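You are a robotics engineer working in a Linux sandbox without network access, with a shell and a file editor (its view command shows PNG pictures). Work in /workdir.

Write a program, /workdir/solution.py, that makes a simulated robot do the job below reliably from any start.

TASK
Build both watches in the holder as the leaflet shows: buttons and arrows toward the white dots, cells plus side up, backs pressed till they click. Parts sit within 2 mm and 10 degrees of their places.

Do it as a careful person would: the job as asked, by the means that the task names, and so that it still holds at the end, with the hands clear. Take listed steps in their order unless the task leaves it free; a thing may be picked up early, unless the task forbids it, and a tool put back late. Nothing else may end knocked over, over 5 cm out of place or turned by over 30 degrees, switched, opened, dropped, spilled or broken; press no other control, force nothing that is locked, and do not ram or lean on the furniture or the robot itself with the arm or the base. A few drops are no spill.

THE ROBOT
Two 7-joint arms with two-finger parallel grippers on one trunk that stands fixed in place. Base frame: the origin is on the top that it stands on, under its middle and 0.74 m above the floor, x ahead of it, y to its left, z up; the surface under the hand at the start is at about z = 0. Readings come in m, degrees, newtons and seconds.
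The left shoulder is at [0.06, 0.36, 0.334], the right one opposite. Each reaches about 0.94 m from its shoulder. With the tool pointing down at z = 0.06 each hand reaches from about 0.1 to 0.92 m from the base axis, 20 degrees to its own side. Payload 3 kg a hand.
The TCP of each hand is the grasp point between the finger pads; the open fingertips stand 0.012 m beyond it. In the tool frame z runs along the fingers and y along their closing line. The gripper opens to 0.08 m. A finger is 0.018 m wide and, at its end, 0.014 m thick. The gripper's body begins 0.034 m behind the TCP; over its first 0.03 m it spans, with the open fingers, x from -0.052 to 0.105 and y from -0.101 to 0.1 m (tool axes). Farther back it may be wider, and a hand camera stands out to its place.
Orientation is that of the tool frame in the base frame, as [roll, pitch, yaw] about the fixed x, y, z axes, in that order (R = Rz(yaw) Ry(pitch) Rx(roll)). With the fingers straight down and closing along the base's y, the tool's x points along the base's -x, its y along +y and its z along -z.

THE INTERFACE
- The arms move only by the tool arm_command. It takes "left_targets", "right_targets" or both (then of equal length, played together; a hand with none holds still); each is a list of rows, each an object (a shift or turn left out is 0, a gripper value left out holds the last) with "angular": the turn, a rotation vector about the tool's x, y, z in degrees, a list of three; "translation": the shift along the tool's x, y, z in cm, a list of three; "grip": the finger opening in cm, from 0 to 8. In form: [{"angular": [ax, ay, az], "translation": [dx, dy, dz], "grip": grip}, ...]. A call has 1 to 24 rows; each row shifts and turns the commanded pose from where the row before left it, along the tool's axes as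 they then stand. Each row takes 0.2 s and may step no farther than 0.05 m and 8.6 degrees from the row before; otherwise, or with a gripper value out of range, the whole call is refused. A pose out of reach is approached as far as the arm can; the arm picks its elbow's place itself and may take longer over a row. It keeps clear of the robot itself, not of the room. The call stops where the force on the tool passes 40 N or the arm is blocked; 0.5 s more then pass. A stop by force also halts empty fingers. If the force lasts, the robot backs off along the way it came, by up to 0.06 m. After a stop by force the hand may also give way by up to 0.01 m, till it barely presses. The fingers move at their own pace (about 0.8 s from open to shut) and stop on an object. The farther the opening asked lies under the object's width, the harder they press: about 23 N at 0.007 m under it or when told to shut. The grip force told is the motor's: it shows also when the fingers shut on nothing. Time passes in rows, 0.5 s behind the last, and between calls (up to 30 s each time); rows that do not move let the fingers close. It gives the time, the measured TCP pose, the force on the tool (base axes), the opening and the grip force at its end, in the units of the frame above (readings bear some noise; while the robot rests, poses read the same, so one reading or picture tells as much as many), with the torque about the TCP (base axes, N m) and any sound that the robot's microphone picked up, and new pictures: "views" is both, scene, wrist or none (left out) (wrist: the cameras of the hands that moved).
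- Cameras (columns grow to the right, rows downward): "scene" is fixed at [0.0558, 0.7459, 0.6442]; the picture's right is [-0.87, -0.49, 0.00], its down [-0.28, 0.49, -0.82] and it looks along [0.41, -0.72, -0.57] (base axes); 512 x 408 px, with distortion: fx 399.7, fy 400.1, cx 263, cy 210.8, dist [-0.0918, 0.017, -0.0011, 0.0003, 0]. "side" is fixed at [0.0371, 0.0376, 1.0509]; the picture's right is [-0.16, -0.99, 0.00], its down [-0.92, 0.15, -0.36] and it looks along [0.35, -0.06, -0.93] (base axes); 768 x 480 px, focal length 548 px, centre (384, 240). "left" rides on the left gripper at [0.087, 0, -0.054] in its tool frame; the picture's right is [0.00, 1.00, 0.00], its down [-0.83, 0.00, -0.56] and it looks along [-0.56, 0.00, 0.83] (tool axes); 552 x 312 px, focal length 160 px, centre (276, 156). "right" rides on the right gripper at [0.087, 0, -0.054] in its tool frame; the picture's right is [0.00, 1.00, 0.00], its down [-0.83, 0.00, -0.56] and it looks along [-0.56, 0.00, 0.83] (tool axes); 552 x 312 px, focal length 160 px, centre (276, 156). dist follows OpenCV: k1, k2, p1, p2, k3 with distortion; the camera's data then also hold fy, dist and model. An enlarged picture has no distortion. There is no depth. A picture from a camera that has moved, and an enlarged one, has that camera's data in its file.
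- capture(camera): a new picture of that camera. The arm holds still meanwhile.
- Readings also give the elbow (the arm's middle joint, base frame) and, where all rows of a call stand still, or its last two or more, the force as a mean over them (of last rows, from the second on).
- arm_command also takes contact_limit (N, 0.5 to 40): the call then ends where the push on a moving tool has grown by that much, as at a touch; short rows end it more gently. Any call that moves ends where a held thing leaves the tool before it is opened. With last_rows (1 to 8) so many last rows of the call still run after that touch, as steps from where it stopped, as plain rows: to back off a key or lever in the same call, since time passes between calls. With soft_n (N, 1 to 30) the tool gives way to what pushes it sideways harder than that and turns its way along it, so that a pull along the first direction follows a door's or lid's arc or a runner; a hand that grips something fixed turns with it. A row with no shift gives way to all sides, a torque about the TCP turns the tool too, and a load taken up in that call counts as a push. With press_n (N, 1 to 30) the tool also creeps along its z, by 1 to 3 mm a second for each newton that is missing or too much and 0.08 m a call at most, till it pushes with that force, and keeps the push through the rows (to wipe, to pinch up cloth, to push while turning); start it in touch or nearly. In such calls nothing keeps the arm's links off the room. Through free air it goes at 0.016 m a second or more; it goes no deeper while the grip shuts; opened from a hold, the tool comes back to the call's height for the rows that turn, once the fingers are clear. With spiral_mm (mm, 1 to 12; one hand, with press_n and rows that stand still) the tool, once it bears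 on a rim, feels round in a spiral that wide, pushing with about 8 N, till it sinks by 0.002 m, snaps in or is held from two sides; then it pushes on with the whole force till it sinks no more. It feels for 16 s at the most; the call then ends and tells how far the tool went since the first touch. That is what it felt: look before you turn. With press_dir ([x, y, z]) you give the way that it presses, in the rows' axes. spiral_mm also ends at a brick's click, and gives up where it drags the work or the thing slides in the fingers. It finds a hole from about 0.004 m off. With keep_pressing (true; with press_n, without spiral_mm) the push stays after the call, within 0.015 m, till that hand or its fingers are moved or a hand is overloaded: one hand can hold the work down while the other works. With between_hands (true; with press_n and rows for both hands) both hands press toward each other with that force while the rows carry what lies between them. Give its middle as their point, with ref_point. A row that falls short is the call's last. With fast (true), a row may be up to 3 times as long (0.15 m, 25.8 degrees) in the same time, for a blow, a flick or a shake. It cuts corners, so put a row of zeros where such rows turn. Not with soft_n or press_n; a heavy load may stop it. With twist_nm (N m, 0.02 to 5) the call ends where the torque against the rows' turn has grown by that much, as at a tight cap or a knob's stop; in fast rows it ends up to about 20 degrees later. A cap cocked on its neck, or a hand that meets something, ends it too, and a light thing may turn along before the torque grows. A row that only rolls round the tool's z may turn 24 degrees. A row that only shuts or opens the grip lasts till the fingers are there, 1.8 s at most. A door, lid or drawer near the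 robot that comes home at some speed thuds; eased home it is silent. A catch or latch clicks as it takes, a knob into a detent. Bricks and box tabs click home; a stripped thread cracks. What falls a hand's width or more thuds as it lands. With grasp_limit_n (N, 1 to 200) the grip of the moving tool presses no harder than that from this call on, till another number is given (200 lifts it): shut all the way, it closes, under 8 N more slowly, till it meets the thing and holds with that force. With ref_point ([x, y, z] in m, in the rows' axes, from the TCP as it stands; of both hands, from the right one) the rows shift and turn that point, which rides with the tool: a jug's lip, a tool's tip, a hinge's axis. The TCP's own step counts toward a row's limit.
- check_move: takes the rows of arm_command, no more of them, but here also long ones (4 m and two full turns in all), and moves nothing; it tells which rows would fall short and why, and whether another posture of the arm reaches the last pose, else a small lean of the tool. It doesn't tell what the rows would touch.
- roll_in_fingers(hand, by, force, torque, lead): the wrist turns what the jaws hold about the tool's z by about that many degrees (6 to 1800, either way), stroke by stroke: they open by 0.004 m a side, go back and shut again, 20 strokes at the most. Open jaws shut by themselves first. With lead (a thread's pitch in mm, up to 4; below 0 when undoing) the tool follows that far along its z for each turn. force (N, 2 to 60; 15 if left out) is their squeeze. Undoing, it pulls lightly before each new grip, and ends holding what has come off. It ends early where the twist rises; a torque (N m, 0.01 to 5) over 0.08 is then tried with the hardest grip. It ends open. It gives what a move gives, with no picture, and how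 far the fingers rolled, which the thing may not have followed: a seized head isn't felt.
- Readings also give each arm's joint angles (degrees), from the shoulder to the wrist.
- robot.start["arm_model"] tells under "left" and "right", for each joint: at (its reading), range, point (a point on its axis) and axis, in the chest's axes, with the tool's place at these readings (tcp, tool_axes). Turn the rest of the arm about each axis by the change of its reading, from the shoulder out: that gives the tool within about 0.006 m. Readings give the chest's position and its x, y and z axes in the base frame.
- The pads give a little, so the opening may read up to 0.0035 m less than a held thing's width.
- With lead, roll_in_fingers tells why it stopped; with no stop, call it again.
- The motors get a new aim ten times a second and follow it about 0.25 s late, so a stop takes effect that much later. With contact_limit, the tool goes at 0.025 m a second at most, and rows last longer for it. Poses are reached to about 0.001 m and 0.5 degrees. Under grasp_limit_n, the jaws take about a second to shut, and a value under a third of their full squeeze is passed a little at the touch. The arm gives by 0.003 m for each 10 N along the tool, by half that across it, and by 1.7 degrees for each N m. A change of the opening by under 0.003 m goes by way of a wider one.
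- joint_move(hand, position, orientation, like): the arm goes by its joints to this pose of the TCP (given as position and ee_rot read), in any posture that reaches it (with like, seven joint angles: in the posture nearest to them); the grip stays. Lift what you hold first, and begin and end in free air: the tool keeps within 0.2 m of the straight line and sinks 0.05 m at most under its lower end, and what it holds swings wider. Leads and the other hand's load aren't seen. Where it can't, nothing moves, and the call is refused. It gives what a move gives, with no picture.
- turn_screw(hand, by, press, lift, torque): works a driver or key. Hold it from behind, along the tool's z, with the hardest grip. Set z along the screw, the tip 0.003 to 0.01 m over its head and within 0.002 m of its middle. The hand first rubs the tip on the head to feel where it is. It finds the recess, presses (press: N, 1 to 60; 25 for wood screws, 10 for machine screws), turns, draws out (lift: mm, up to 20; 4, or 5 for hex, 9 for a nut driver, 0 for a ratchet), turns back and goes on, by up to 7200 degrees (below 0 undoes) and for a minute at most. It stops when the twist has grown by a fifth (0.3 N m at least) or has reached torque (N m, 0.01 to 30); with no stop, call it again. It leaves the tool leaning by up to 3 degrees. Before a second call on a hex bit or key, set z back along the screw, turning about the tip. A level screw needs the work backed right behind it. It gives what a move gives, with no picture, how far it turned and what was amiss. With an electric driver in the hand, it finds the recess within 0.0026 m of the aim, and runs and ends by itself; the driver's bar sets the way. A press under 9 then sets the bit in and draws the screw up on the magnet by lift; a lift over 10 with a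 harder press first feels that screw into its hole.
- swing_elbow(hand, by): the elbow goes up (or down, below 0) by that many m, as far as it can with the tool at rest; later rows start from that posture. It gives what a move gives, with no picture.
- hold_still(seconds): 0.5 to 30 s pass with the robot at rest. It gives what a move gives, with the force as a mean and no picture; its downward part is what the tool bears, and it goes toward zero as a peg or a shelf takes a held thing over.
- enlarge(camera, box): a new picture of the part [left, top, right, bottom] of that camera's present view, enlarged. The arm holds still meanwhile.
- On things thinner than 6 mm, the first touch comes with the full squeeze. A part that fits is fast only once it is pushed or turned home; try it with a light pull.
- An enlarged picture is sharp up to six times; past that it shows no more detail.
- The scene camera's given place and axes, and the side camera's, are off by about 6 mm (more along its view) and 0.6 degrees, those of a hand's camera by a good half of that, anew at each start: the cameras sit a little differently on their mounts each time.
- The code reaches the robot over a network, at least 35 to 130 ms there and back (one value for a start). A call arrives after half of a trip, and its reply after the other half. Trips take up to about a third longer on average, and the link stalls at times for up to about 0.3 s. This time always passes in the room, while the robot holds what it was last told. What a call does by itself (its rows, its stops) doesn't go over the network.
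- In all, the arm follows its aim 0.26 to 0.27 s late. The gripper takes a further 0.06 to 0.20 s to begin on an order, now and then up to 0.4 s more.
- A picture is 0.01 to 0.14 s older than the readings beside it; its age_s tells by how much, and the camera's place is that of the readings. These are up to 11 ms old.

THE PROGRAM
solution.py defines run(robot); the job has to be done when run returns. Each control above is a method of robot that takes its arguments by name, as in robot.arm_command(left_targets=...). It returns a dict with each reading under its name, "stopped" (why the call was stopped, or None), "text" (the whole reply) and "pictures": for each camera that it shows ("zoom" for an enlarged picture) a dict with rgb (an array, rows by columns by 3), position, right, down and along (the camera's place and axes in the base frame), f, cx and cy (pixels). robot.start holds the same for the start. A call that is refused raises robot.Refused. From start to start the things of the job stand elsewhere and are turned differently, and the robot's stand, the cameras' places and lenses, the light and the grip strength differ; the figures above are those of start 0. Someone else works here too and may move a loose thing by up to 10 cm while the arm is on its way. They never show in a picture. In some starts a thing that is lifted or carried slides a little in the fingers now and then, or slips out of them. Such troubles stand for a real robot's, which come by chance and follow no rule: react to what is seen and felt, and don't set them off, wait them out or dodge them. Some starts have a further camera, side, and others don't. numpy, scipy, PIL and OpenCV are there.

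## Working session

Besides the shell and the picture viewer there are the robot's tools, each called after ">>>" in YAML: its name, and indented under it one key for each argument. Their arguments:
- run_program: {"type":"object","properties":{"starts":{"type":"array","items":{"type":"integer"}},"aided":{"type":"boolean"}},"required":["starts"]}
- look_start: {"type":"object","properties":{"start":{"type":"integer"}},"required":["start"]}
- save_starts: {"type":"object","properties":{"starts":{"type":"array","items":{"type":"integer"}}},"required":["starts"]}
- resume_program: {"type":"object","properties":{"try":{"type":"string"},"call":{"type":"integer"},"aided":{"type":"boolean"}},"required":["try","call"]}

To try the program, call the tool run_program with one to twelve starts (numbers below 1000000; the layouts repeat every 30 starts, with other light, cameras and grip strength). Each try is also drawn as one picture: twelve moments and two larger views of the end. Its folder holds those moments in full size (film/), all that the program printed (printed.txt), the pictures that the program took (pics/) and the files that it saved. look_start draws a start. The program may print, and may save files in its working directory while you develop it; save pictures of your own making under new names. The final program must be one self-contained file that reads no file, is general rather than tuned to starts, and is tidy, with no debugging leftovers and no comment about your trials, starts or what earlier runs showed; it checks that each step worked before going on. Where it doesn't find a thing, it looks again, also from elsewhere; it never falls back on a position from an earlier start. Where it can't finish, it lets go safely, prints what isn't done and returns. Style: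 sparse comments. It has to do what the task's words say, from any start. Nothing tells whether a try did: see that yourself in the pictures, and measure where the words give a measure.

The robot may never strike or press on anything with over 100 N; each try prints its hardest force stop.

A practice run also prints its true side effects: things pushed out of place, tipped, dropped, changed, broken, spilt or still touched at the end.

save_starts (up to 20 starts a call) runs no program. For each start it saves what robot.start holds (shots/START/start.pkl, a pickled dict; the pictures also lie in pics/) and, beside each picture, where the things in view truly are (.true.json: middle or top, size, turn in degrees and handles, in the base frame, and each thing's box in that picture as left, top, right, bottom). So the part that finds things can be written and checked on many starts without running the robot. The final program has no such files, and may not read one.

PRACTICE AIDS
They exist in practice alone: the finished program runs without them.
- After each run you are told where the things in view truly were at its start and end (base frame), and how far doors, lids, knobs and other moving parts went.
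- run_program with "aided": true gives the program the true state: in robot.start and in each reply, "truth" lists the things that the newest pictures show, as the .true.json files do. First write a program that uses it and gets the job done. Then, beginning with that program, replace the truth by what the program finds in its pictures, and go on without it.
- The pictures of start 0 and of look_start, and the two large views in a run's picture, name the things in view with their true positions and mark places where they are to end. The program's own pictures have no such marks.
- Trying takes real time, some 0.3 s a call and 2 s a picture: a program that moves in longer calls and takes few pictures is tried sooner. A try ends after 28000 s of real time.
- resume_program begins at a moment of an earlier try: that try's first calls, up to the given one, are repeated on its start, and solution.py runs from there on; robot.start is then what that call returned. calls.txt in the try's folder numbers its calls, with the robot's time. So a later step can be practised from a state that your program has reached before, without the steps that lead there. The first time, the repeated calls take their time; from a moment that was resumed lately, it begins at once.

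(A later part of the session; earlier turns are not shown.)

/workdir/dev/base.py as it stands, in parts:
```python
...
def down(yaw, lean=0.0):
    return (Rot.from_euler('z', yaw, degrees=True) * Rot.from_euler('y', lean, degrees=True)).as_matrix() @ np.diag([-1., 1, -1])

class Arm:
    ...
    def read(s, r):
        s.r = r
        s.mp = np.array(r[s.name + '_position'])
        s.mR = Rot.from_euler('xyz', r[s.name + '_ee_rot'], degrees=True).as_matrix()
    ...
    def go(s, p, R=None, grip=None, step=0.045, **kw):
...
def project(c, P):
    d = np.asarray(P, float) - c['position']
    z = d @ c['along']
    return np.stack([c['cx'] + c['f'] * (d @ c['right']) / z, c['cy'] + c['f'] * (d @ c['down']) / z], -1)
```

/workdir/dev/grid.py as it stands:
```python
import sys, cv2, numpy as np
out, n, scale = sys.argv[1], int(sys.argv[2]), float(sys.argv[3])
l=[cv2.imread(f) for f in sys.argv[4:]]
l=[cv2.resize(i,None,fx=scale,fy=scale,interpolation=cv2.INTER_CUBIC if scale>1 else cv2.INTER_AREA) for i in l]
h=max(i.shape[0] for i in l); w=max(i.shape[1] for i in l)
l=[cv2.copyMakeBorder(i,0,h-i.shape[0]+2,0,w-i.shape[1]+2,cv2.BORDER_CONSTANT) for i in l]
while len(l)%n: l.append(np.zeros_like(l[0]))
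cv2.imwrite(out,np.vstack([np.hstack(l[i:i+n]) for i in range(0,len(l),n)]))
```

View /workdir/view/a.png

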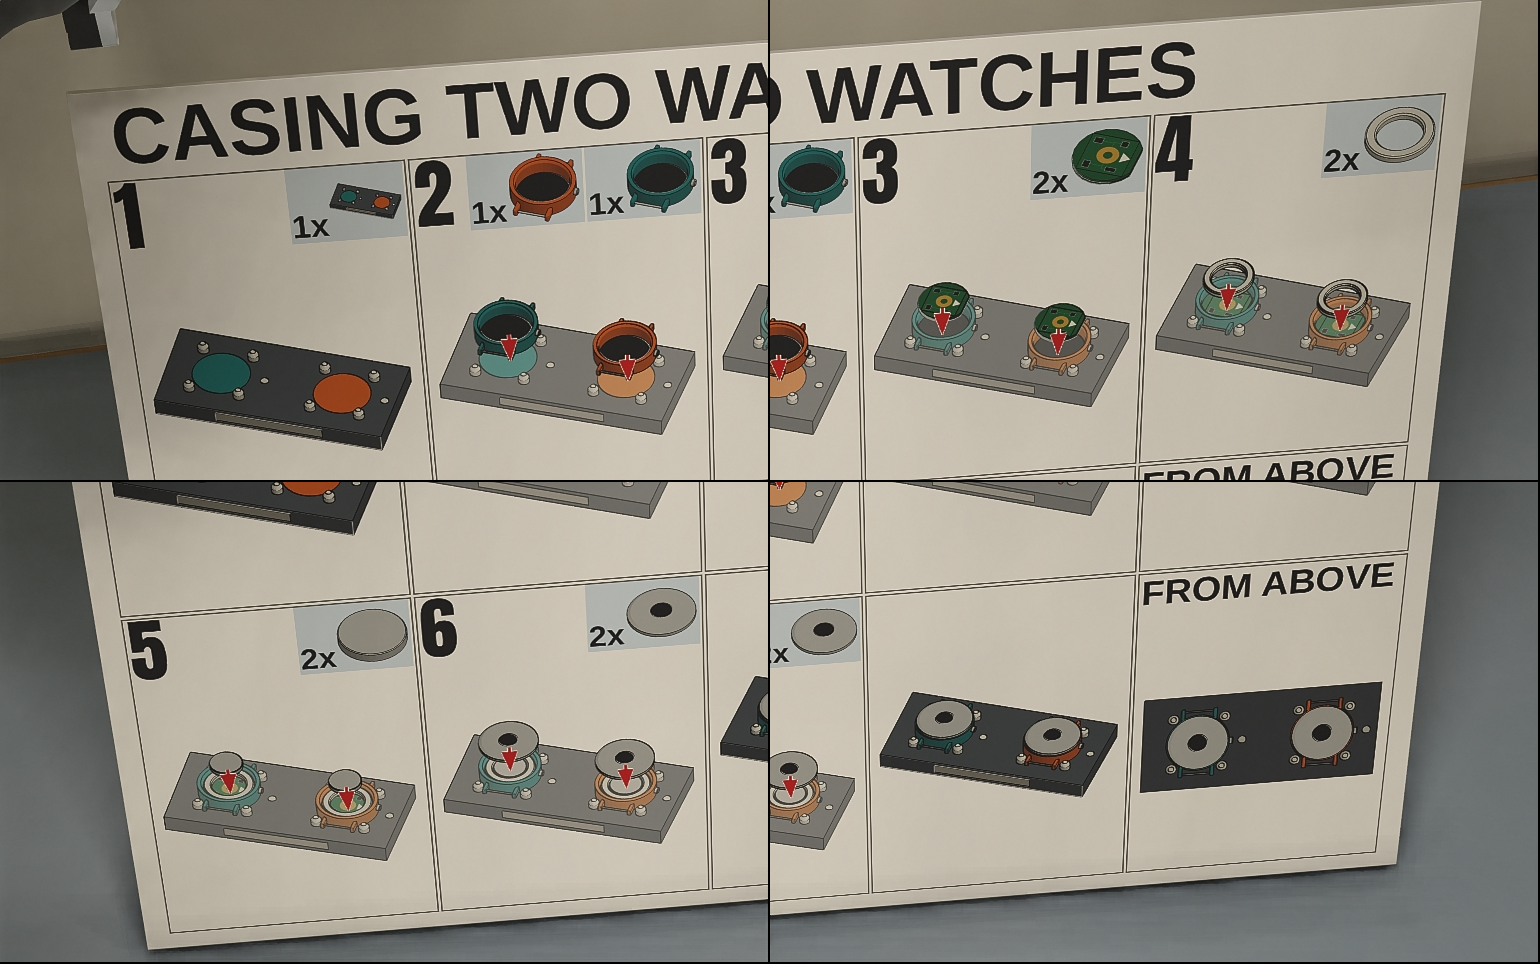

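View /workdir/view/b.png

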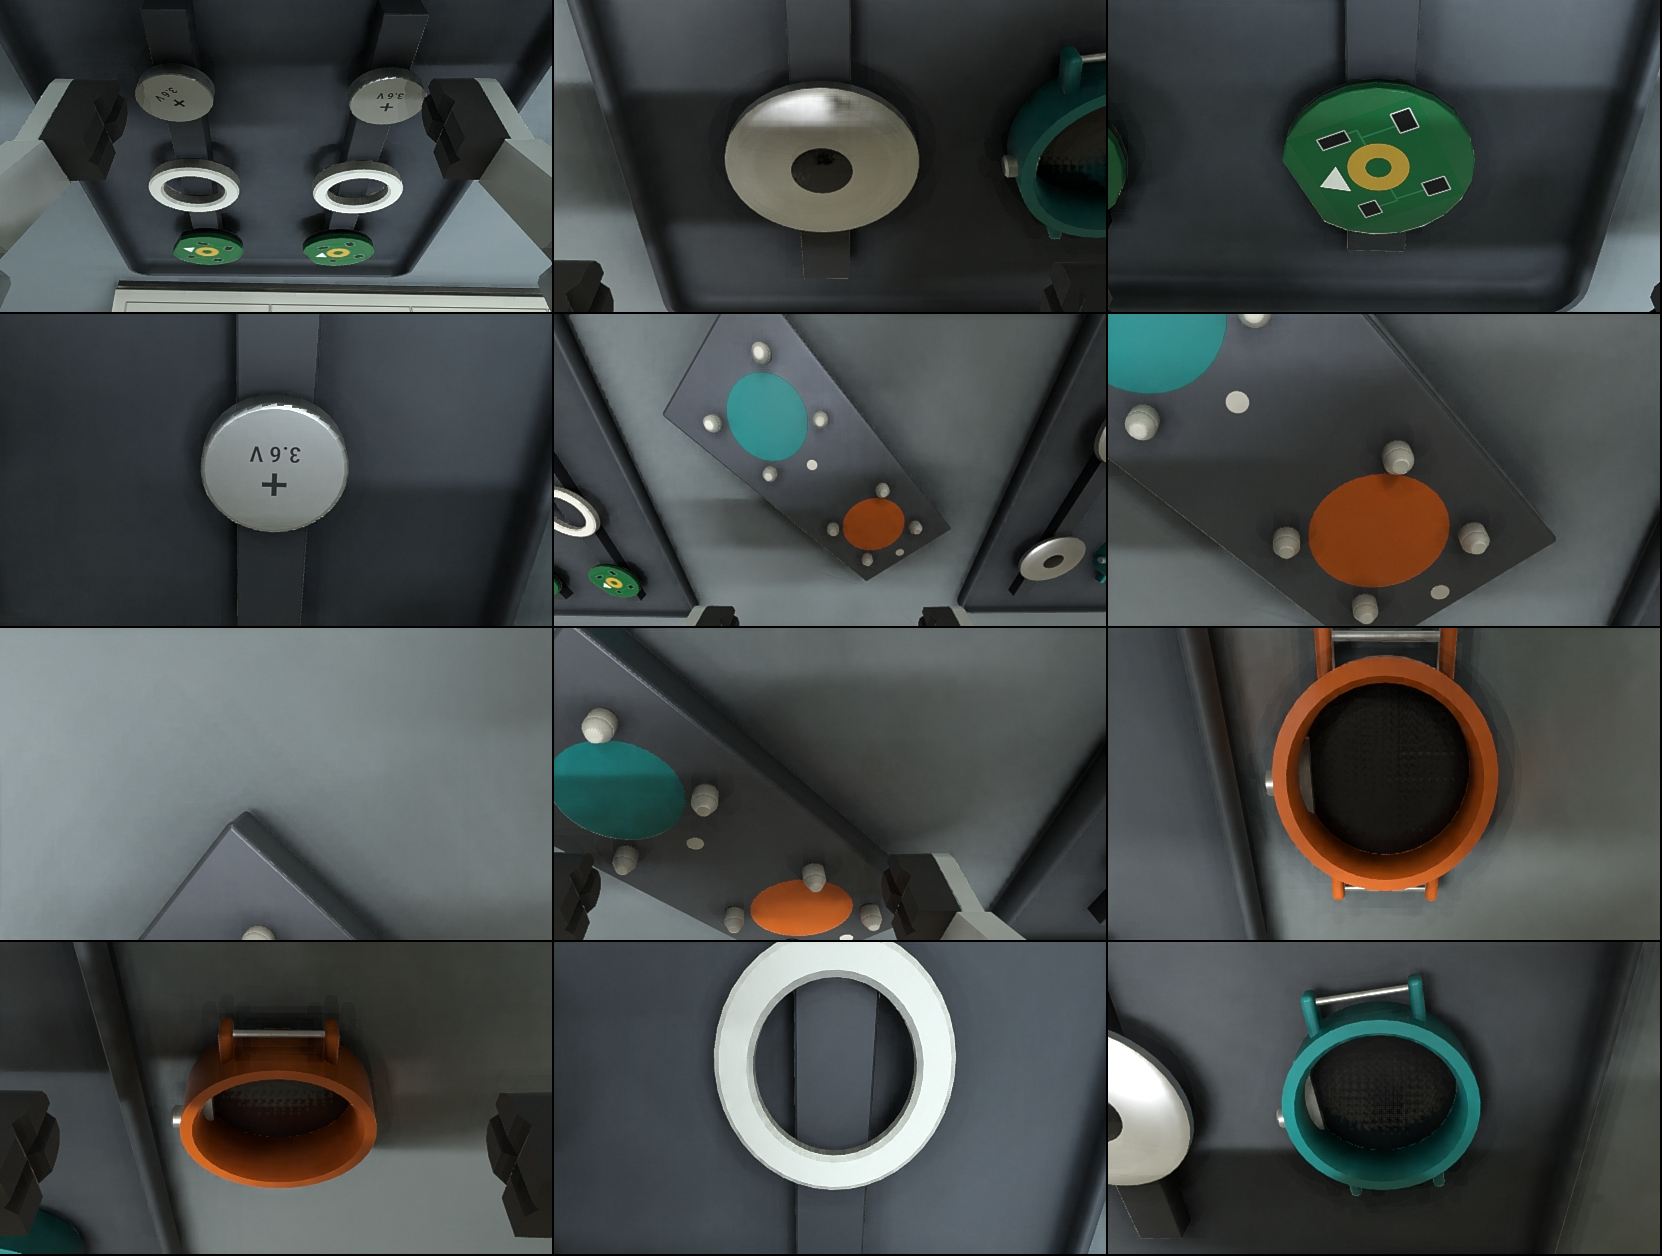

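```bash
cd /workdir; cat dev/base.py > solution.py; cat >> solution.py <<'E'

LOG = []
def nominal(arm):
    return dict(position=arm.mp + arm.mR @ [0.087, 0, -0.054], right=arm.mR @ [0, 1, 0], down=arm.mR @ [-0.8263, 0, -0.5632], along=arm.mR @ [-0.5632, 0, 0.8263], f=160.5, cx=276, cy=156)
def zoom(robot, arm, P, mag, tag):
    u, v = project(nominal(arm), P)
    hw, hh = 276 / mag, 156 / mag
    u = np.clip(u, hw, 552 - hw); v = np.clip(v, hh, 312 - hh)
    r = robot.enlarge(camera=arm.name, box=[round(u-hw), round(v-hh), round(u+hw), round(v+hh)])
    z = r['pictures']['zoom']
    LOG.append((tag, arm.name, z, {k: v for k, v in arm.r.items() if k != 'pictures'}, {k: v for k, v in r.items() if k != 'pictures'}))
    cv2.imwrite(f'z_{tag}.png', z['rgb'][..., ::-1])
    return r
def rest(robot, arm, t=0.5):
    r = robot.hold_still(seconds=t); arm.read(r)
    print('   rest', r['t'], 'err mm', np.round((arm.mp - arm.p) * 1000, 2), 'deg', np.round(np.degrees(Rot.from_matrix(arm.mR @ arm.R.T).as_rotvec()), 2), r[arm.name+'_force'])
    return r
def truth(robot, name):
    r = robot.capture(camera='side')
    return [t for t in r['truth'] if name in t['name']]

def run(robot):
    L, A = Arm(robot, 'left'), Arm(robot, 'right')
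    L.go([0.45, 0.45, 0.35], down(0))
    A.go([0.38, -0.1, 0.3], down(0))
    r = A.go([0.38, 0.0, 0.12], down(0))
    print(r['text'])
    for i in range(3): r = rest(robot, A)
    print(r['text'])
    for d in ([0,0,0],[0.3,0,0],[0.3,0,0],[0.3,0,0],[-0.3,0,0],[-0.3,0,0],[0,0.3,0],[0,0.3,0],[0,-0.3,0],[0,-0.3,0],[0,0,-1],[0,0,-1],[0,0,1],[0,0,1],[0,0,-10], [0,0,10]):
        print('step', d)
        A.go(A.p + np.array(d) / 1000); rest(robot, A)
    h = truth(robot, 'holder')[0]; print(h)
    H = np.array(h['centre']); H[2] = 0.018
    for k, (yaw, back, z, lean) in enumerate([(0, .04, .12, 0), (0, 0.0, .07, 0), (60, .04, .1, 0), (120, .04, .12, 0), (120, 0.0, .08, 0), (60, 0.0, .08, 0), (-60, .04, .1, 0), (-60, .0, .08, 0), (0, 0.05, 0.12, 20), (0, 0.0, 0.12, -20), (0, 0.06, 0.2, 0)]):
        R = down(yaw, lean)
        A.go(np.array([H[0], H[1], z]) - R[:, 0] * [1, 1, 0] * back, R); rest(robot, A, 1.0)
        r = zoom(robot, A, H, 1.6, f'h{k:02d}')
    print(r['text'], r.keys())
    print(truth(robot, 'holder'))
    A.go([0.3, -0.05, 0.15], down(0))
    for g in (0.08, 0.04, 0.0):
        r = A.go(A.p, grip=g); r = rest(robot, A); print(r['right_width'], r['right_grasp_force'])
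        zoom(robot, A, A.mp + A.mR @ [0, g / 2 + (0.005 if g else 0), 0.0], 6, f'f{int(g*1000):02d}')
    pickle.dump(LOG, open('log.pkl', 'wb'))
E
```

```text
(no output)
```

>>> run_program:
  starts: [3]
  aided: true

```text
start 3: the program ran to its end; ended at 91 s after 83 calls; force stops 0; side effects: none; picture: runs/004_start3/film.png
truly, at the start (base frame, m): twin case holder middle [0.368, 0.017, 0.013], turned -111.0 degrees; teal watch shell middle [0.278, 0.396, 0.007], turned 62.0 degrees; green display board middle [0.406, -0.15, 0.014], turned -65.0 degrees; white spacer ring middle [0.34, -0.151, 0.015], turned -90.0 degrees; coin cell middle [0.278, -0.151, 0.015], turned -90.0 degrees; orange watch shell middle [0.425, 0.369, 0.007], turned 82.0 degrees; green display board middle [0.406, -0.218, 0.014], turned -110.0 degrees; white spacer ring middle [0.34, -0.219, 0.015], turned -90.0 degrees; coin cell middle [0.278, -0.219, 0.015], turned -50.0 degrees; steel back cover middle [0.388, 0.209, 0.015], turned -90.0 degrees; steel back cover middle [0.292, 0.209, 0.015], turned -90.0 degrees; watch leaflet middle [0.624, 0.05, 0.133], turned -82.0 degrees; movement tray middle [0.34, -0.185, 0.006], turned -90.0 degrees; case tray middle [0.34, 0.245, 0.006], turned -90.0 degrees
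truly, at the end (base frame, m): twin case holder middle [0.368, 0.017, 0.013], turned -111.0 degrees; teal watch shell middle [0.278, 0.396, 0.007], turned 62.0 degrees; green display board middle [0.406, -0.15, 0.014], turned -65.0 degrees; white spacer ring middle [0.34, -0.151, 0.015], turned -90.0 degrees; coin cell middle [0.278, -0.151, 0.015], turned -90.0 degrees; orange watch shell middle [0.425, 0.369, 0.007], turned 82.0 degrees; green display board middle [0.406, -0.218, 0.014], turned -110.0 degrees; white spacer ring middle [0.34, -0.219, 0.015], turned -90.0 degrees; coin cell middle [0.278, -0.219, 0.015], turned -50.0 degrees; steel back cover middle [0.388, 0.209, 0.015], turned -90.0 degrees; steel back cover middle [0.292, 0.209, 0.015], turned -90.0 degrees; movement tray middle [0.34, -0.185, 0.006], turned -90.0 degrees; case tray middle [0.34, 0.245, 0.006], turned -90.0 degrees; watch leaflet middle [0.624, 0.05, 0.133], turned -82.0 degrees
mm [ 0.7 -0.6  0.7] deg [ 0.17  0.1  -0.1 ] [-0.3, -0.6, 0.4]
right go [0.368 0.017 0.08 ] err mm [-0.4 -0.3 -0.1] deg [-0.14 -0.04 -0.1 ] None [-0.2, 0.3, -0.3] [14.2, 21.8, 32.9, 138.4, -28.0, 25.7, 10.9]
   rest 62.8 err mm [-0.3 -0.3  0. ] deg [-0.14 -0.04  0.1 ] [0.0, 0.0, 1.0]
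right go [ 0.388  -0.0176  0.1   ] err mm [0.2  0.54 0.5 ] deg [ 0.09  0.05 -0.3 ] None [-0.6, -0.2, 0.4] [32.2, 13.6, 13.0, 142.3, -7.0, 24.6, 111.5]
   rest 68.3 err mm [0.1  0.44 0.3 ] deg [ 0.09  0.05 -0.  ] [-0.7, 0.0, 0.4]
right go [0.368 0.017 0.08 ] err mm [-1.1  0.2 -0.9] deg [-0.05  0.09 -0.1 ] None [-0.7, 0.1, 0.2] [39.7, 18.2, 10.0, 139.5, -7.8, 22.8, 116.5]
   rest 71.0 err mm [-0.7  0.2 -0.7] deg [ 0.09  0.05 -0.  ] [0.5, -0.3, 0.5]
right go [0.415 0.017 0.12 ] err mm [ 0.42  0.3  -0.3 ] deg [0.19 0.2  0.13] None [0.1, -1.1, 0.4] [15.1, 23.9, 28.3, 122.5, 3.3, 51.2, 40.3]
   rest 75.0 err mm [ 0.22  0.2  -0.6 ] deg [ 0.09  0.2  -0.13] [0.0, -0.1, 0.5]
right go [0.368 0.017 0.12 ] err mm [-0.9 -0.1 -0.8] deg [ 0.09  0.1  -0.27] None [-0.5, -0.4, 0.6] [41.5, 11.1, 7.9, 143.1, -53.9, 20.5, 99.5]
   rest 78.5 err mm [-0.7  0.1 -0.9] deg [ 0.   0.3 -0.2] [-0.4, 0.6, -0.3]
right go [0.428 0.017 0.2  ] err mm [ 0.   0.6 -0.2] deg [ 0.1  0.1 -0.1] None [0.0, 1.2, -0.7] [27.6, 7.5, 18.2, 130.9, -3.3, 42.0, 48.2]
   rest 81.8 err mm [-0.3  0.3 -0.2] deg [ 0.1 -0.  -0.2] [0.6, 0.2, -0.1]
1.60 times; it has an f, cx and cy of its own dict_keys(['stopped', 'text', '1.60 times; it has an f, cx and cy of its own', 'truth', 'pictures'])
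[{'name': 'twin case holder', 'centre': [0.368, 0.017, 0.013], 'size': [0.17, 0.076, 0.026], 'yaw': -111.0, 'tilt': 0, 'foot_top_z': [0.0, 0.026]}]
right go [ 0.3  -0.05  0.15] err mm [-0.3 -0.8 -0.2] deg [ 0.2 -0.1 -0.2] None [0.8, 1.3, 0.6] [31.2, -6.3, 22.0, 157.9, 5.1, 27.8, 48.8]
right go [ 0.3  -0.05  0.15] err mm [-0.3 -0.6 -0.2] deg [ 0.1 -0.  -0.2] None [-0.4, 0.0, 0.5] [31.2, -6.3, 22.0, 157.7, 5.1, 28.1, 48.7]
   rest 85.5 err mm [-0.3 -0.6 -0.2] deg [ 0.1 -0.  -0.2] [0.2, -0.1, 0.4]
0.0798 0.0
right go [ 0.3  -0.05  0.15] err mm [-0.3 -0.6 -0.3] deg [ 0.1 -0.  -0.2] None [-0.1, -0.2, 0.3] [31.2, -6.2, 22.0, 157.7, 5.1, 28.1, 48.7]
   rest 88.1 err mm [-0.3 -0.6 -0.3] deg [ 0.1 -0.  -0.2] [-0.1, -0.3, -0.3]
0.04 0.0
right go [ 0.3  -0.05  0.15] err mm [-0.3 -0.6 -0.3] deg [ 0.1 -0.  -0.2] None [0.1, 0.1, 0.0] [31.2, -6.2, 22.0, 157.7, 5.1, 28.1, 48.7]
   rest 90.6 err mm [-0.3 -0.6 -0.3] deg [ 0.1 -0.  -0.2] [0.7, 0.4, 0.1]
0.0001 29.5
```

```bash
cd /workdir/runs/004_start3; sed 's/None.*//' printed.txt | cut -c1-200 | head -110;  python3 /workdir/dev/grid.py /workdir/view/a.png 3 1 z_f*.png z_h*.png
```

```text
left go [0.45 0.45 0.35] err mm [ 0.1 -1.9 -1.4] deg [-0.  0. -0.] 
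right go [ 0.38 -0.1   0.3 ] err mm [-0.4  0.6  0.5] deg [-0.2 -0.1 -0. ] 
right go [0.38 0.   0.12] err mm [-0.8 -0.  -1. ] deg [-0.2  0.1  0.1] 
t: 6.6
left_position: [0.45, 0.4481, 0.3486]
left_ee_rot: [-180.0, 0.0, 180.0]
left_force: [-0.4, -0.2, -0.1]
left_moment: [0.0, -0.01, -0.01]
left_width: 0.0799
left_grasp_force: 0.0
left_joint angles: [2.8, -27.6, -14.2, 143.2, -7.3, 63.8, -6.5]
left_elbow: [-0.0153, 0.3856, 0.6496]
right_position: [0.3792, -0.0, 0.119]
right_ee_rot: [-179.8, -0.1, -179.9]
right_force: [-0.3, 0.5, 0.0]
right_moment: [0.0, -0.01, -0.02]
right_width: 0.0798
right_grasp_force: 0.1
right_joint angles: [19.3, 12.7, 27.6, 140.9, -12.5, 28.5, 57.3]
right_elbow: [0.1757, -0.2751, 0.6246]
right joints allow a turn about the tool's z of: [70.0, -300.0]
chest position: [0.0001, 0.0002, 0.3339]
chest axes: [[1.0, 0.0001, 0.0], [-0.0001, 1.0, 0.0], [0.0, 0.0, 1.0]]
   rest 7.7 err mm [-0.7 -0.2 -0.9] deg [0.  0.  0.1] [0.5, -0.3, -0.2]
   rest 8.9 err mm [-0.7 -0.2 -0.9] deg [0.  0.  0.1] [-0.6, -0.4, -0.4]
   rest 10.0 err mm [-0.7 -0.2 -0.9] deg [0.  0.  0.1] [-0.2, 0.6, 0.2]
t: 10.0
left_position: [0.45, 0.4481, 0.3485]
left_ee_rot: [-180.0, 0.0, -179.9]
left_force: [-0.7, 0.5, -0.4]
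left_mean force: [-0.11, 0.14, 0.14]
left_moment: [0.02, -0.01, 0.0]
left_width: 0.0799
left_grasp_force: 0.1
left_joint angles: [2.8, -27.6, -14.2, 143.2, -7.3, 63.9, -6.5]
left_elbow: [-0.0146, 0.3827, 0.6511]
right_position: [0.3793, -0.0002, 0.1191]
right_ee_rot: [180.0, 0.0, -179.9]
right_force: [-0.2, 0.6, 0.2]
right_mean force: [-0.3, -0.23, 0.11]
right_moment: [0.0, 0.0, 0.0]
right_width: 0.0798
right_grasp_force: 0.1
right_joint angles: [19.3, 12.7, 27.6, 141.0, -12.4, 28.3, 57.3]
right_elbow: [0.1757, -0.2751, 0.6246]
chest position: [0.0001, 0.0002, 0.3339]
chest axes: [[1.0, 0.0, 0.0], [0.0, 1.0, 0.0], [0.0, 0.0, 1.0]]
step [0, 0, 0]
right go [0.38 0.   0.12] err mm [-0.7 -0.2 -0.9] deg [0.  0.  0.1] 
   rest 12.1 err mm [-0.7 -0.2 -0.9] deg [0.  0.  0.1] [-0.1, 0.1, -0.6]
step [0.3, 0, 0]
right go [0.3803 0.     0.12  ] err mm [ 0.  -0.3  0.1] deg [0. 0. 0.] 
   rest 14.3 err mm [-0.1 -0.3  0.1] deg [0. 0. 0.] [0.5, 0.0, -0.3]
step [0.3, 0, 0]
right go [0.3806 0.     0.12  ] err mm [-0.4 -0.3  0.1] deg [0. 0. 0.] 
   rest 16.3 err mm [-0.4 -0.3  0.1] deg [0. 0. 0.] [-0.9, -0.6, -1.3]
step [0.3, 0, 0]
right go [0.3809 0.     0.12  ] err mm [-0.7 -0.3  0.1] deg [0. 0. 0.] 
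   rest 18.3 err mm [-0.7 -0.3  0.1] deg [0. 0. 0.] [-0.7, 0.9, 0.4]
step [-0.3, 0, 0]
right go [0.3806 0.     0.12  ] err mm [-0.4 -0.3  0.1] deg [0. 0. 0.] 
   rest 20.3 err mm [-0.4 -0.3  0. ] deg [0. 0. 0.] [-0.2, -0.3, -1.4]
step [-0.3, 0, 0]
right go [0.3803 0.     0.12  ] err mm [-0.1 -0.3  0.1] deg [0. 0. 0.] 
   rest 22.3 err mm [-0.1 -0.3  0. ] deg [0. 0. 0.] [-1.1, 0.1, 0.9]
step [0, 0.3, 0]
right go [3.803e-01 3.000e-04 1.200e-01] err mm [0.2 0.4 0.1] deg [0. 0. 0.] 
   rest 24.3 err mm [0.1 0.4 0. ] deg [0. 0. 0.] [0.2, -0.3, 0.5]
step [0, 0.3, 0]
right go [0.3803 0.0006 0.12  ] err mm [0.2 0.1 0. ] deg [0. 0. 0.] 
   rest 26.3 err mm [0.2 0.1 0. ] deg [0. 0. 0.] [-0.7, -0.4, -0.2]
step [0, -0.3, 0]
right go [3.803e-01 3.000e-04 1.200e-01] err mm [0.1 0.4 0. ] deg [0. 0. 0.] 
   rest 28.3 err mm [0.1 0.4 0. ] deg [0. 0. 0.] [1.0, 0.5, 0.8]
step [0, -0.3, 0]
right go [0.3803 0.     0.12  ] err mm [ 0.  -0.6  0.1] deg [0. 0. 0.] 
   rest 30.3 err mm [ 0.1 -0.2  0.1] deg [0. 0. 0.] [0.3, -0.4, 0.0]
step [0, 0, -1]
right go [0.3803 0.     0.119 ] err mm [ 0.1 -0.1  0. ] deg [0. 0. 0.] 
   rest 32.3 err mm [ 0.1 -0.1  0. ] deg [0. 0. 0.] [0.4, 0.0, -0.8]
step [0, 0, -1]
right go [0.3803 0.     0.118 ] err mm [ 0.1  0.1 -0.3] deg [0. 0. 0.] 
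   rest 34.3 err mm [ 0.1  0.  -0.3] deg [0. 0. 0.] [0.6, 0.4, 0.4]
step [0, 0, 1]
right go [0.3803 0.     0.119 ] err mm [ 0.2  0.2 -0.3] deg [0. 0. 0.] 
   rest 36.3 err mm [ 0.1  0.2 -0.3] deg [0. 0. 0.] [0.4, 0.4, -0.5]
step [0, 0, 1]
right go [0.3803 0.     0.12  ] err mm [ 0.3  0.  -0.1] deg [0. 0. 0.] 
   rest 38.3 err mm [ 0.3  0.  -0.2] deg [0. 0. 0.] [-0.1, 0.2, -0.6]
step [0, 0, -10]
right go [0.3803 0.     0.11  ] err mm [-0.7  0.  -0.7] deg [0.  0.  0.1] 
   rest 40.3 err mm [-0.5 -0.1 -0.6] deg [0. 0. 0.] [-0.3, 0.4, 0.8]
step [0, 0, 10]
right go [0.3803 0.     0.12  ] err mm [-0.1  0.   0. ] deg [0. 0. 0.] 
   rest 42.3 err mm [-0.1  0.2  0. ] deg [0. 0. 0.] [1.2, 0.1, -0.2]
{'name': 'twin case holder', 'centre': [0.368, 0.017, 0.013], 'size': [0.17, 0.076, 0.026], 'yaw': -111.0, 'tilt': 0, 'foot_top_z': [0.0, 0.026]}
right go [0.408 0.017 0.12 ] err mm [ 0.4  0.5 -0.8] deg [-0.1  0.1  0.1] 
   rest 45.0 err mm [-0.1  0.5 -0.6] deg [0.  0.  0.1] [-0.1, -0.4, 0.6]
right go [0.368 0.017 0.07 ] err mm [ 0.9 -0.1 -0.6] deg [0. 0. 0.] 
   rest 47.8 err mm [ 1.  -0.2 -0.3] deg [0. 0. 0.] [-0.5, 0.2, -0.7]
right go [0.388  0.0516 0.1   ] err mm [-0.5   0.16  0.9 ] deg [-0.15 -0.26  0.1 ] 
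   rest 51.9 err mm [-0.6   0.16  0.8 ] deg [-0.15 -0.26 -0.2 ] [0.5, -0.8, 0.7]
right go [0.348  0.0516 0.12  ] err mm [0.4  0.26 0.8 ] deg [0.09 0.05 0.1 ] 
   rest 55.9 err mm [0.3  0.36 0.6 ] deg [ 0.17  0.1  -0.1 ] [0.6, -0.8, -0.7]
right go [0.368 0.017 0.08 ] err mm [ 0.6 -0.6  0.5] deg [ 0.17  0.1  -0.1 ] 
   rest 58.8 err mm [ 0.7 -0.6  0.7] deg [ 0.17  0.1  -0.1 ] [-0.3, -0.6, 0.4]
right go [0.368 0.017 0.08 ] err mm [-0.4 -0.3 -0.1] deg [-0.14 -0.04 -0.1 ] 
   rest 62.8 err mm [-0.3 -0.3  0. ] deg [-0.14 -0.04  0.1 ] [0.0, 0.0, 1.0]
right go [ 0.388  -0.0176  0.1   ] err mm [0.2  0.54 0.5 ] deg [ 0.09  0.05 -0.3 ] 
   rest 68.3 err mm [0.1  0.44 0.3 ] deg [ 0.09  0.05 -0.  ] [-0.7, 0.0, 0.4]
```

View /workdir/view/a.png

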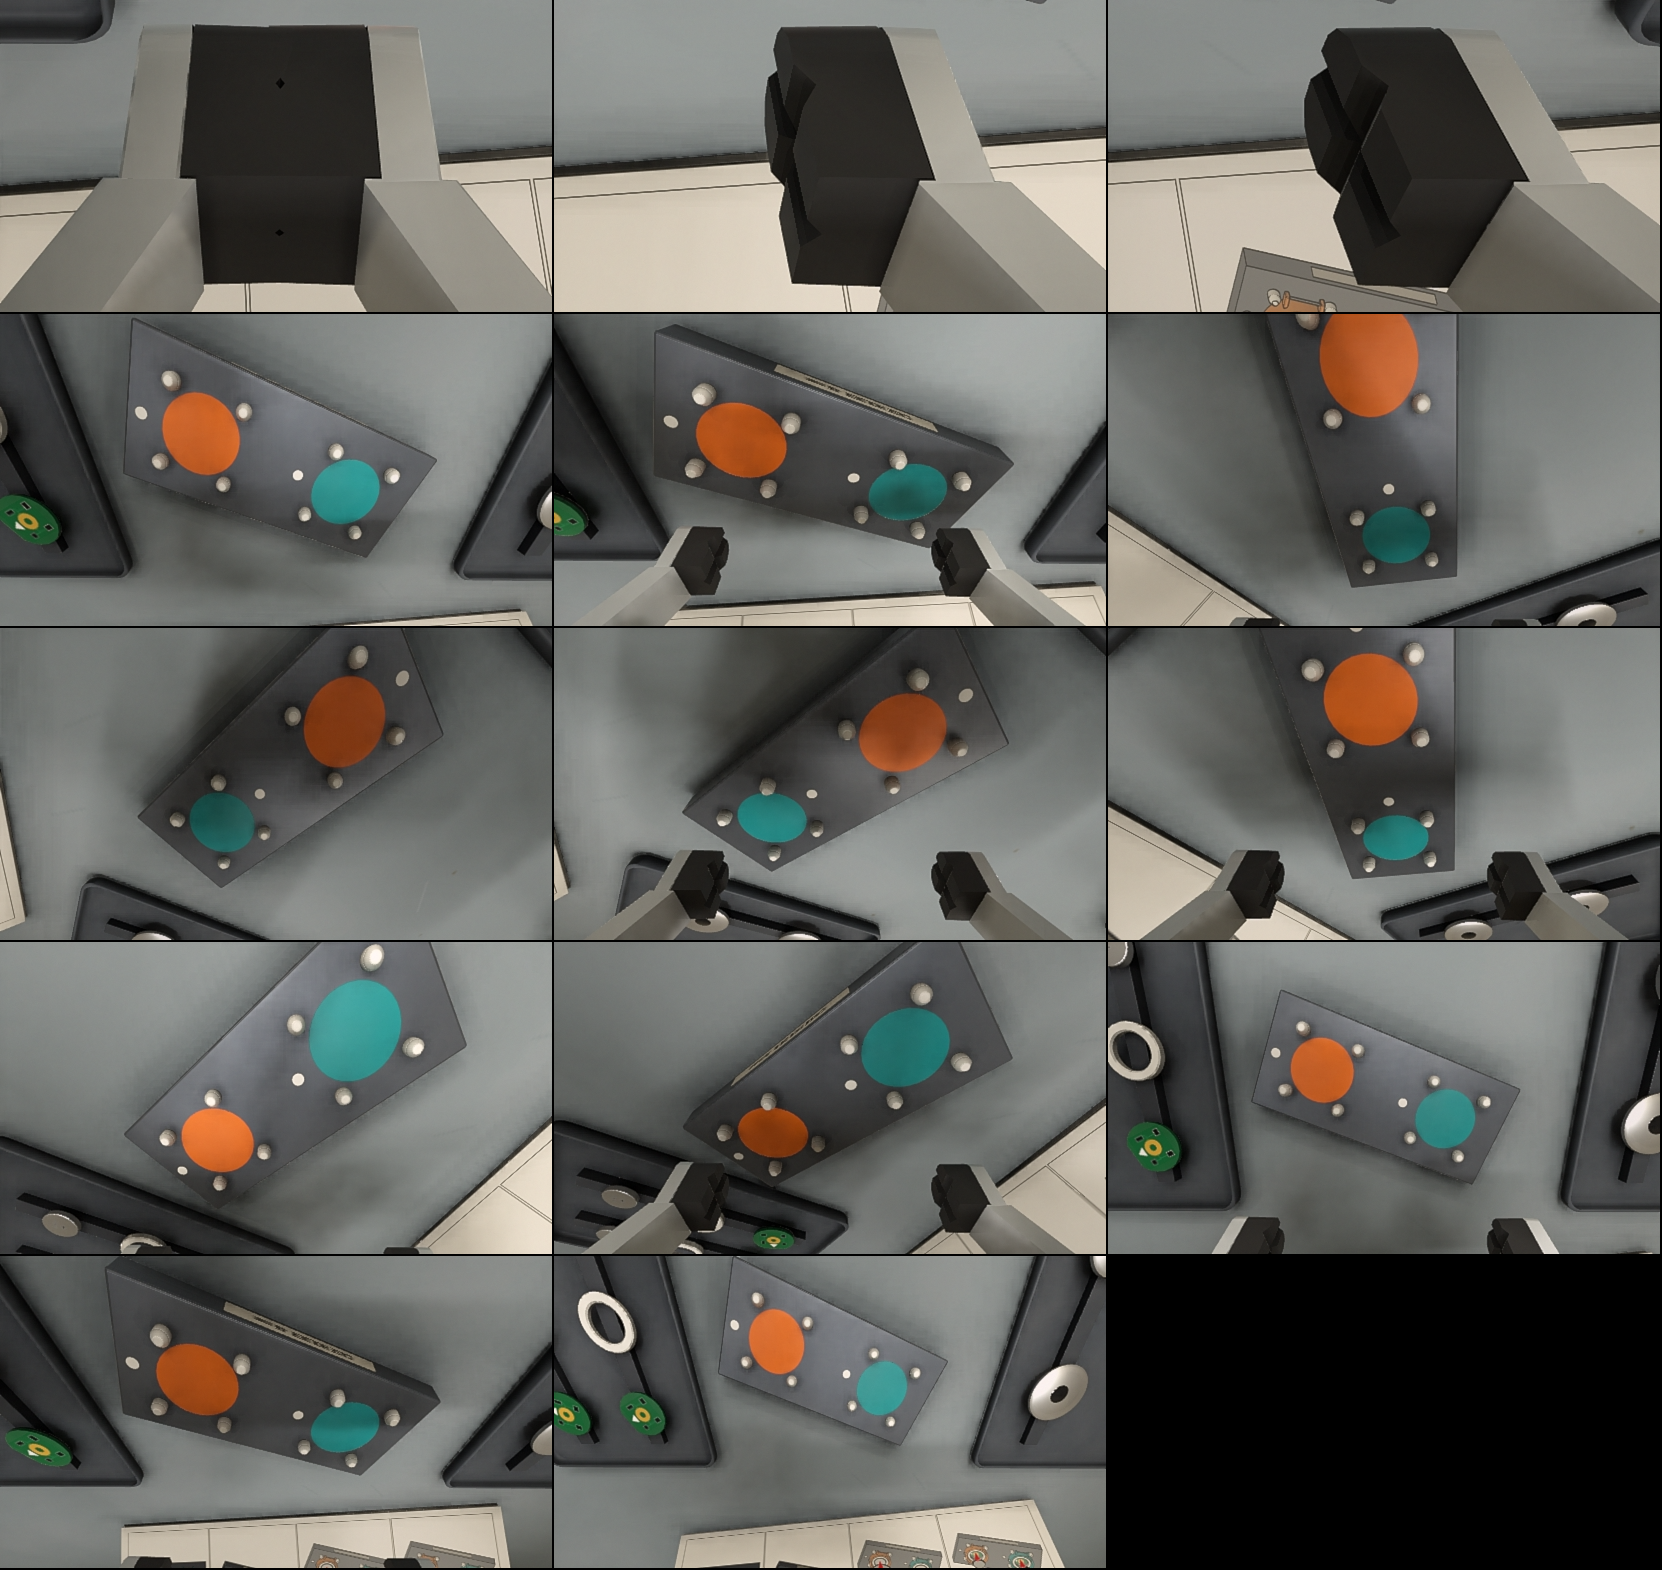

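```bash
cd /workdir; cat > dev/cal1.py <<'E'
import sys; sys.path.insert(0,'dev')
from base import *
from scipy.optimize import least_squares
from scipy.ndimage import map_coordinates, gaussian_filter1d
np.set_printoptions(precision=3, suppress=True, linewidth=160)
LOG=[l for l in pickle.load(open('runs/004_start3/log.pkl','rb')) if l[0][0]=='h']
def axes(c): return np.array([c['right'],c['down'],c['along']]).T
for tag,nm,z,r,_ in LOG:
    R=Rot.from_euler('xyz',r[nm+'_ee_rot'],degrees=True).as_matrix()
    print(tag,(R.T@(z['position']-r[nm+'_position']))*1000,np.round(R.T@z['along'],4),np.round(R.T@z['right'],4),z['f'],z['cx'],z['cy'])
def fix(c,m):
    A=axes(c); u,_,vt=np.linalg.svd(A); A=u@vt
    A2=A@Rot.from_rotvec(m[3:6]).as_matrix()
    return dict(position=c['position']+A@m[:3],right=A2[:,0],down=A2[:,1],along=A2[:,2],f=c['f']*(1+m[6]),cx=c['cx']+m[7]*c['f'],cy=c['cy']+m[8]*c['f'])
def onplane(c,uv,z):
    d=np.c_[(uv[:,0]-c['cx'])/c['f'],(uv[:,1]-c['cy'])/c['f'],np.ones(len(uv))]@axes(c).T
    return c['position']+d*((z-c['position'][2])/d[:,2])[:,None]
def edge(c,img,C,rad,w,n=90):
    a=np.linspace(0,2*np.pi,n,endpoint=False); e=np.c_[np.cos(a),np.sin(a),0*a]
    p=project(c,C+rad*e); t=np.roll(p,-1,0)-np.roll(p,1,0); nn=np.c_[t[:,1],-t[:,0]]; nn/=np.linalg.norm(nn,axis=1)[:,None]
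    if ((p-p.mean(0))*nn).sum()<0: nn=-nn
    s=np.arange(-w,w+.01,.25)
    q=p[:,None]+s[None,:,None]*nn[:,None]
    ok=((q>1)&(q<[550,310])).all((1,2))
    pr=map_coordinates(img,[q[...,1],q[...,0]],order=1)
    g=-gaussian_filter1d(pr,3,axis=1,order=1,mode='nearest')
    k=g[:,1:-1].argmax(1)+1; i=np.arange(n)
    d=(g[i,k-1]-g[i,k+1])/(2*(g[i,k-1]-2*g[i,k]+g[i,k+1])-1e-9)
    ok&=g[i,k]>0.4*np.median(g[i,k])
    return (p+(s[k]+np.clip(d,-1,1)*.25)[:,None]*nn)[ok]
def feats(x):
    u=np.array([np.cos(x[3]),np.sin(x[3]),0]); C=x[:3]
    return [(C+u*x[4],x[5]),(C-u*x[4],x[5]),(C+u*(x[4]+x[6]),x[7]),(C-u*(x[4]-x[6]),x[7])]
x=np.array([.368,.017,.018,np.radians(-111),.044,.018,.033,.003]+[0]*9)
for it,w in enumerate([14,14,5,3,3]):
    obs=[]
    for j,(tag,nm,z,r,_) in enumerate(LOG):
        im=z['rgb'].astype(float); c=fix(z,x[8:])
        ch=[im[...,0]-im[...,2],im[...,1]-im[...,0],im.mean(2),im.mean(2)]
        for k,(C,rad) in enumerate(feats(x)):
            if k>1 and it<2: continue
            p=edge(c,ch[k],C,rad,w,90 if k<2 else 30)
            if len(p)>10: obs.append((j,k,p))
    def res(x,split=False):
        F=feats(x); o=[]
        for j,k,p in obs:
            P=onplane(fix(LOG[j][2],x[8:]),p,x[2]); o.append((np.linalg.norm(P-F[k][0],axis=1)-F[k][1])*1000)
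        if split: return o
        return np.concatenate(o+[x[14:]*PR])
    PR=np.array([1e5,1e5,1e5]) if len(sys.argv)<2 else np.array([1,1,1])
    x=least_squares(res,x,loss='soft_l1',f_scale=.15,x_scale=.001).x
    print('H',x[:3]*1000,np.degrees(x[3]),x[4:8]*1000,'mount',x[8:11]*1000,np.degrees(x[11:14]),x[14:],'mad',np.median(abs(res(x))))
F=feats(x)
for j,k,p in obs:
    P=onplane(fix(LOG[j][2],x[8:]),p,x[2])[:,:2]
    s=least_squares(lambda y:(np.linalg.norm(P-y[:2],axis=1)-y[2])*1000,np.r_[F[k][0][:2],F[k][1]],loss='soft_l1',f_scale=.1,x_scale=.001)
    print(j,k,len(p),(s.x-np.r_[F[k][0][:2],F[k][1]])*1000,round(np.median(abs(s.fun)),3),end='\n' if k==3 else ' | ')
E
python3 dev/cal1.py; python3 dev/cal1.py free | grep '^H' | tail -1
```

```text
h00 [ 86.7     0.151 -53.4  ] [-0.562  0.001  0.827] [-0.001  1.    -0.002] 256.8 276.8 236.8
h01 [ 86.5   0.2 -53.1] [-0.561  0.002  0.827] [ 0.001  1.    -0.002] 256.8 275.2 134.4
h02 [ 86.63   -0.134 -52.8  ] [-0.563  0.002  0.827] [ 0.001  1.    -0.002] 256.8 276.8 225.6
h03 [ 86.763   0.049 -53.303] [-0.563  0.001  0.826] [ 0.001  1.    -0.   ] 256.8 275.2 238.4
h04 [ 86.439   0.21  -53.602] [-0.563  0.     0.826] [ 0.  1. -0.] 256.8 275.2 144.0
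h05 [ 86.409  -0.24  -53.449] [-0.564  0.001  0.826] [ 0.001  1.    -0.001] 256.8 276.8 144.0
h06 [ 86.631   0.311 -53.149] [-0.56  -0.     0.828] [-0.001  1.     0.   ] 256.8 276.8 225.6
h07 [ 86.422   0.074 -53.249] [-0.56  -0.     0.828] [-0.  1.  0.] 256.8 275.2 142.4
h08 [ 86.26   -0.017 -52.866] [-0.562  0.002  0.827] [ 0.001  1.    -0.002] 256.8 276.8 196.8
h09 [ 86.753   0.252 -53.474] [-0.562  0.001  0.827] [-0.     1.    -0.002] 256.8 276.8 222.4
h10 [ 86.4    -0.009 -53.3  ] [-0.561  0.002  0.828] [ 0.001  1.    -0.001] 256.8 276.8 249.6
H [368.289  17.307  17.999] -111.00564567181719 [ 44.81   20.83   35.709 -35.451] mount [-0.51   0.937  4.678] [-0.025  0.065 -0.407] [ 0. -0. -0.] mad 0.08029780107116774
H [368.289  17.279  17.937] -111.01139638861271 [   44.822    20.84   3201.851 13375.567] mount [-0.5    0.913  4.738] [-0.024  0.057 -0.409] [ 0. -0. -0.] mad 0.08101306325934525
H [368.289  17.279  17.937] -111.01128322111624 [   44.822    20.84  -1682.525 34652.896] mount [-0.5    0.913  4.738] [-0.024  0.057 -0.409] [ 0. -0. -0.] mad 0.08086907651268412
H [368.289  17.279  17.937] -111.01067312184219 [    44.822     20.84  -54905.31  -54392.212] mount [-0.501  0.913  4.736] [-0.024  0.057 -0.41 ] [ 0. -0. -0.] mad 0.08084361442872723
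H [368.289  17.279  17.937] -111.01067372418106 [     44.822      20.84   -39616.527 -130176.455] mount [-0.501  0.913  4.736] [-0.024  0.057 -0.41 ] [ 0. -0. -0.] mad 0.08084237078233303
0 0 90 [0.045 0.078 0.013] 0.021 | 0 1 90 [ 0.001  0.055 -0.017] 0.026 | 1 0 90 [ 0.016  0.169 -0.01 ] 0.021 | 1 1 89 [-0.031  0.047 -0.058] 0.038 | 2 0 67 [ 0.044 -0.057 -0.012] 0.019 | 2 1 90 [-0.011 -0.251 -0.04 ] 0.037 | 3 0 90 [ 0.026 -0.131  0.054] 0.026 | 3 1 90 [0.072 0.015 0.   ] 0.033 | 4 0 90 [-0.107 -0.059  0.039] 0.022 | 4 1 90 [-0.065  0.059  0.003] 0.026 | 5 0 90 [0.165 0.043 0.08 ] 0.023 | 5 1 90 [0.264 0.174 0.041] 0.034 | 6 0 90 [ 0.044 -0.088  0.007] 0.027 | 6 1 90 [ 0.091 -0.166 -0.022] 0.026 | 7 0 90 [-0.16   0.195 -0.017] 0.034 | 7 1 90 [-0.122 -0.121 -0.062] 0.028 | 8 0 90 [-0.085  0.006  0.011] 0.019 | 8 1 90 [-0.112 -0.014 -0.03 ] 0.025 | 9 0 90 [-0.109 -0.004  0.053] 0.02 | 9 1 90 [-0.112  0.098 -0.028] 0.04 | 10 0 90 [ 0.09  -0.073  0.043] 0.021 | 10 1 90 [ 0.072  0.047 -0.016] 0.032 | H [368.289  17.276  17.905] -111.00946438967813 [   44.841    20.851 -6596.49  37881.019] mount [-0.522  0.824  4.655] [ 0.028  0.045 -0.413] [ 0.001 -0.    -0.001] mad 0.0795411582169836
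```

```bash
cd /workdir; python3 - <<'E'
import json,collections
S=collections.defaultdict(set)
for s in range(30):
    for c in ['side','scene']:
        for a in json.load(open(f'shots/{s}/pics/000_{c}.true.json'))['things']:
            S[a['name']].add((tuple(a['size']),tuple(a['foot_top_z']),tuple(a.keys())))
for k,v in S.items(): print(k,[x[:2] for x in v])
E
sed -i 's/.044,.018,.033,.003\]/.0448,.0208,.0345,.003]/; s/\[14,14,5,3,3\]/[14,14,6,3,3]/' dev/cal1.py; python3 dev/cal1.py | grep '^H' | tail -1
sed 's/^def fix(c,m):/for l in LOG:\n    z,r=l[2],l[3]; R=Rot.from_euler("xyz",r["right_ee_rot"],degrees=True).as_matrix(); z.update(position=r["right_position"]+R@[.0866,0,-.0533],right=R@[0,1,0],down=R@[-.827,0,-.562],along=R@[-.562,0,.827])\ndef fix(c,m):/' dev/cal1.py > dev/cal2.py; python3 dev/cal2.py | grep '^H' | tail -1
python3 - <<'E'
import re
s=open('/workdir/solution.py').read()
s=s[:s.index('def run(robot)')]+'''
def run(robot):
    L, A = Arm(robot, 'left'), Arm(robot, 'right')
    L.go([0.45, 0.55, 0.35], down(0))
    A.go([0.38, -0.1, 0.3], down(0))
    def views(P, tag, yaws, extra=()):
        P = np.array(P)
        for yaw in yaws:
            for nm, lean, off, z in (('top', 20, 0.07, 0.05), ('mid', 0, 0.0, 0.045), ('low', -20, -0.02, 0.045)):
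                R = down(yaw, lean)
                f = np.array([np.cos(np.radians(yaw)), np.sin(np.radians(yaw)), 0])
                A.go(np.r_[P[:2], z] + f * off, R); rest(robot, A)
                zoom(robot, A, P, 4.5 if nm == 'top' else 6, f'{tag}_{yaw}_{nm}')
    views([0.278, -0.151, 0.015], 'cell', [60])
    views([0.34, -0.151, 0.015], 'ring', [60])
    views([0.406, -0.15, 0.014], 'board', [90, 0])
    A.go([0.38, 0.0, 0.1], down(0))
    views([0.388, 0.209, 0.015], 'back', [90])
    A.go([0.3, 0.3, 0.1], down(90))
    views([0.278, 0.396, 0.007], 'shell', [62, 152])
    pickle.dump(LOG, open('log.pkl', 'wb'))
'''
open('/workdir/solution.py','w').write(s)
E
python3 -c "
import sys; sys.path.insert(0,'/workdir/dev')
from base import *
for l in (20,-20): print(l, down(0,l)@[.087,0,-.054], down(0,l)@[.105,0,-.034])"
```

```text
twin case holder [((0.17, 0.076, 0.026), (0.0, 0.026))]
teal watch shell [((0.049, 0.057, 0.014), (0.004, 0.018)), ((0.049, 0.057, 0.014), (0.0, 0.014))]
green display board [((0.035, 0.037, 0.004), (0.012, 0.016))]
white spacer ring [((0.037, 0.037, 0.005), (0.012, 0.017))]
coin cell [((0.024, 0.024, 0.005), (0.012, 0.017)), ((0.024, 0.024, 0.005), (0.012, 0.017))]
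orange watch shell [((0.049, 0.057, 0.014), (0.004, 0.018)), ((0.049, 0.057, 0.014), (0.0, 0.014))]
steel back cover [((0.044, 0.044, 0.006), (0.012, 0.018))]
watch leaflet [((0.42, 0.193, 0.265), (0.0, 0.265))]
movement tray [((0.17, 0.24, 0.012), (0.0, 0.012))]
case tray [((0.17, 0.24, 0.012), (0.0, 0.012))]
H [368.289  17.279  17.937] -111.01067373474754 [ 44.822  20.84  539.932 597.462] mount [-0.501  0.913  4.736] [-0.024  0.057 -0.41 ] [ 0. -0. -0.] mad 0.0808423724580308
H [368.38   16.979  18.093] -111.028942287452 [    45.03      20.944  71978.263 -17245.394] mount [-0.389  0.821  3.94 ] [-0.136  0.051 -0.399] [ 0.  0. -0.] mad 0.10076609790756613
20 [-0.06328417  0.          0.08049915] [-0.08703904  0.          0.06786166]
-20 [-0.10022235  0.          0.02098765] [-0.11029641  0.         -0.00396257]
```

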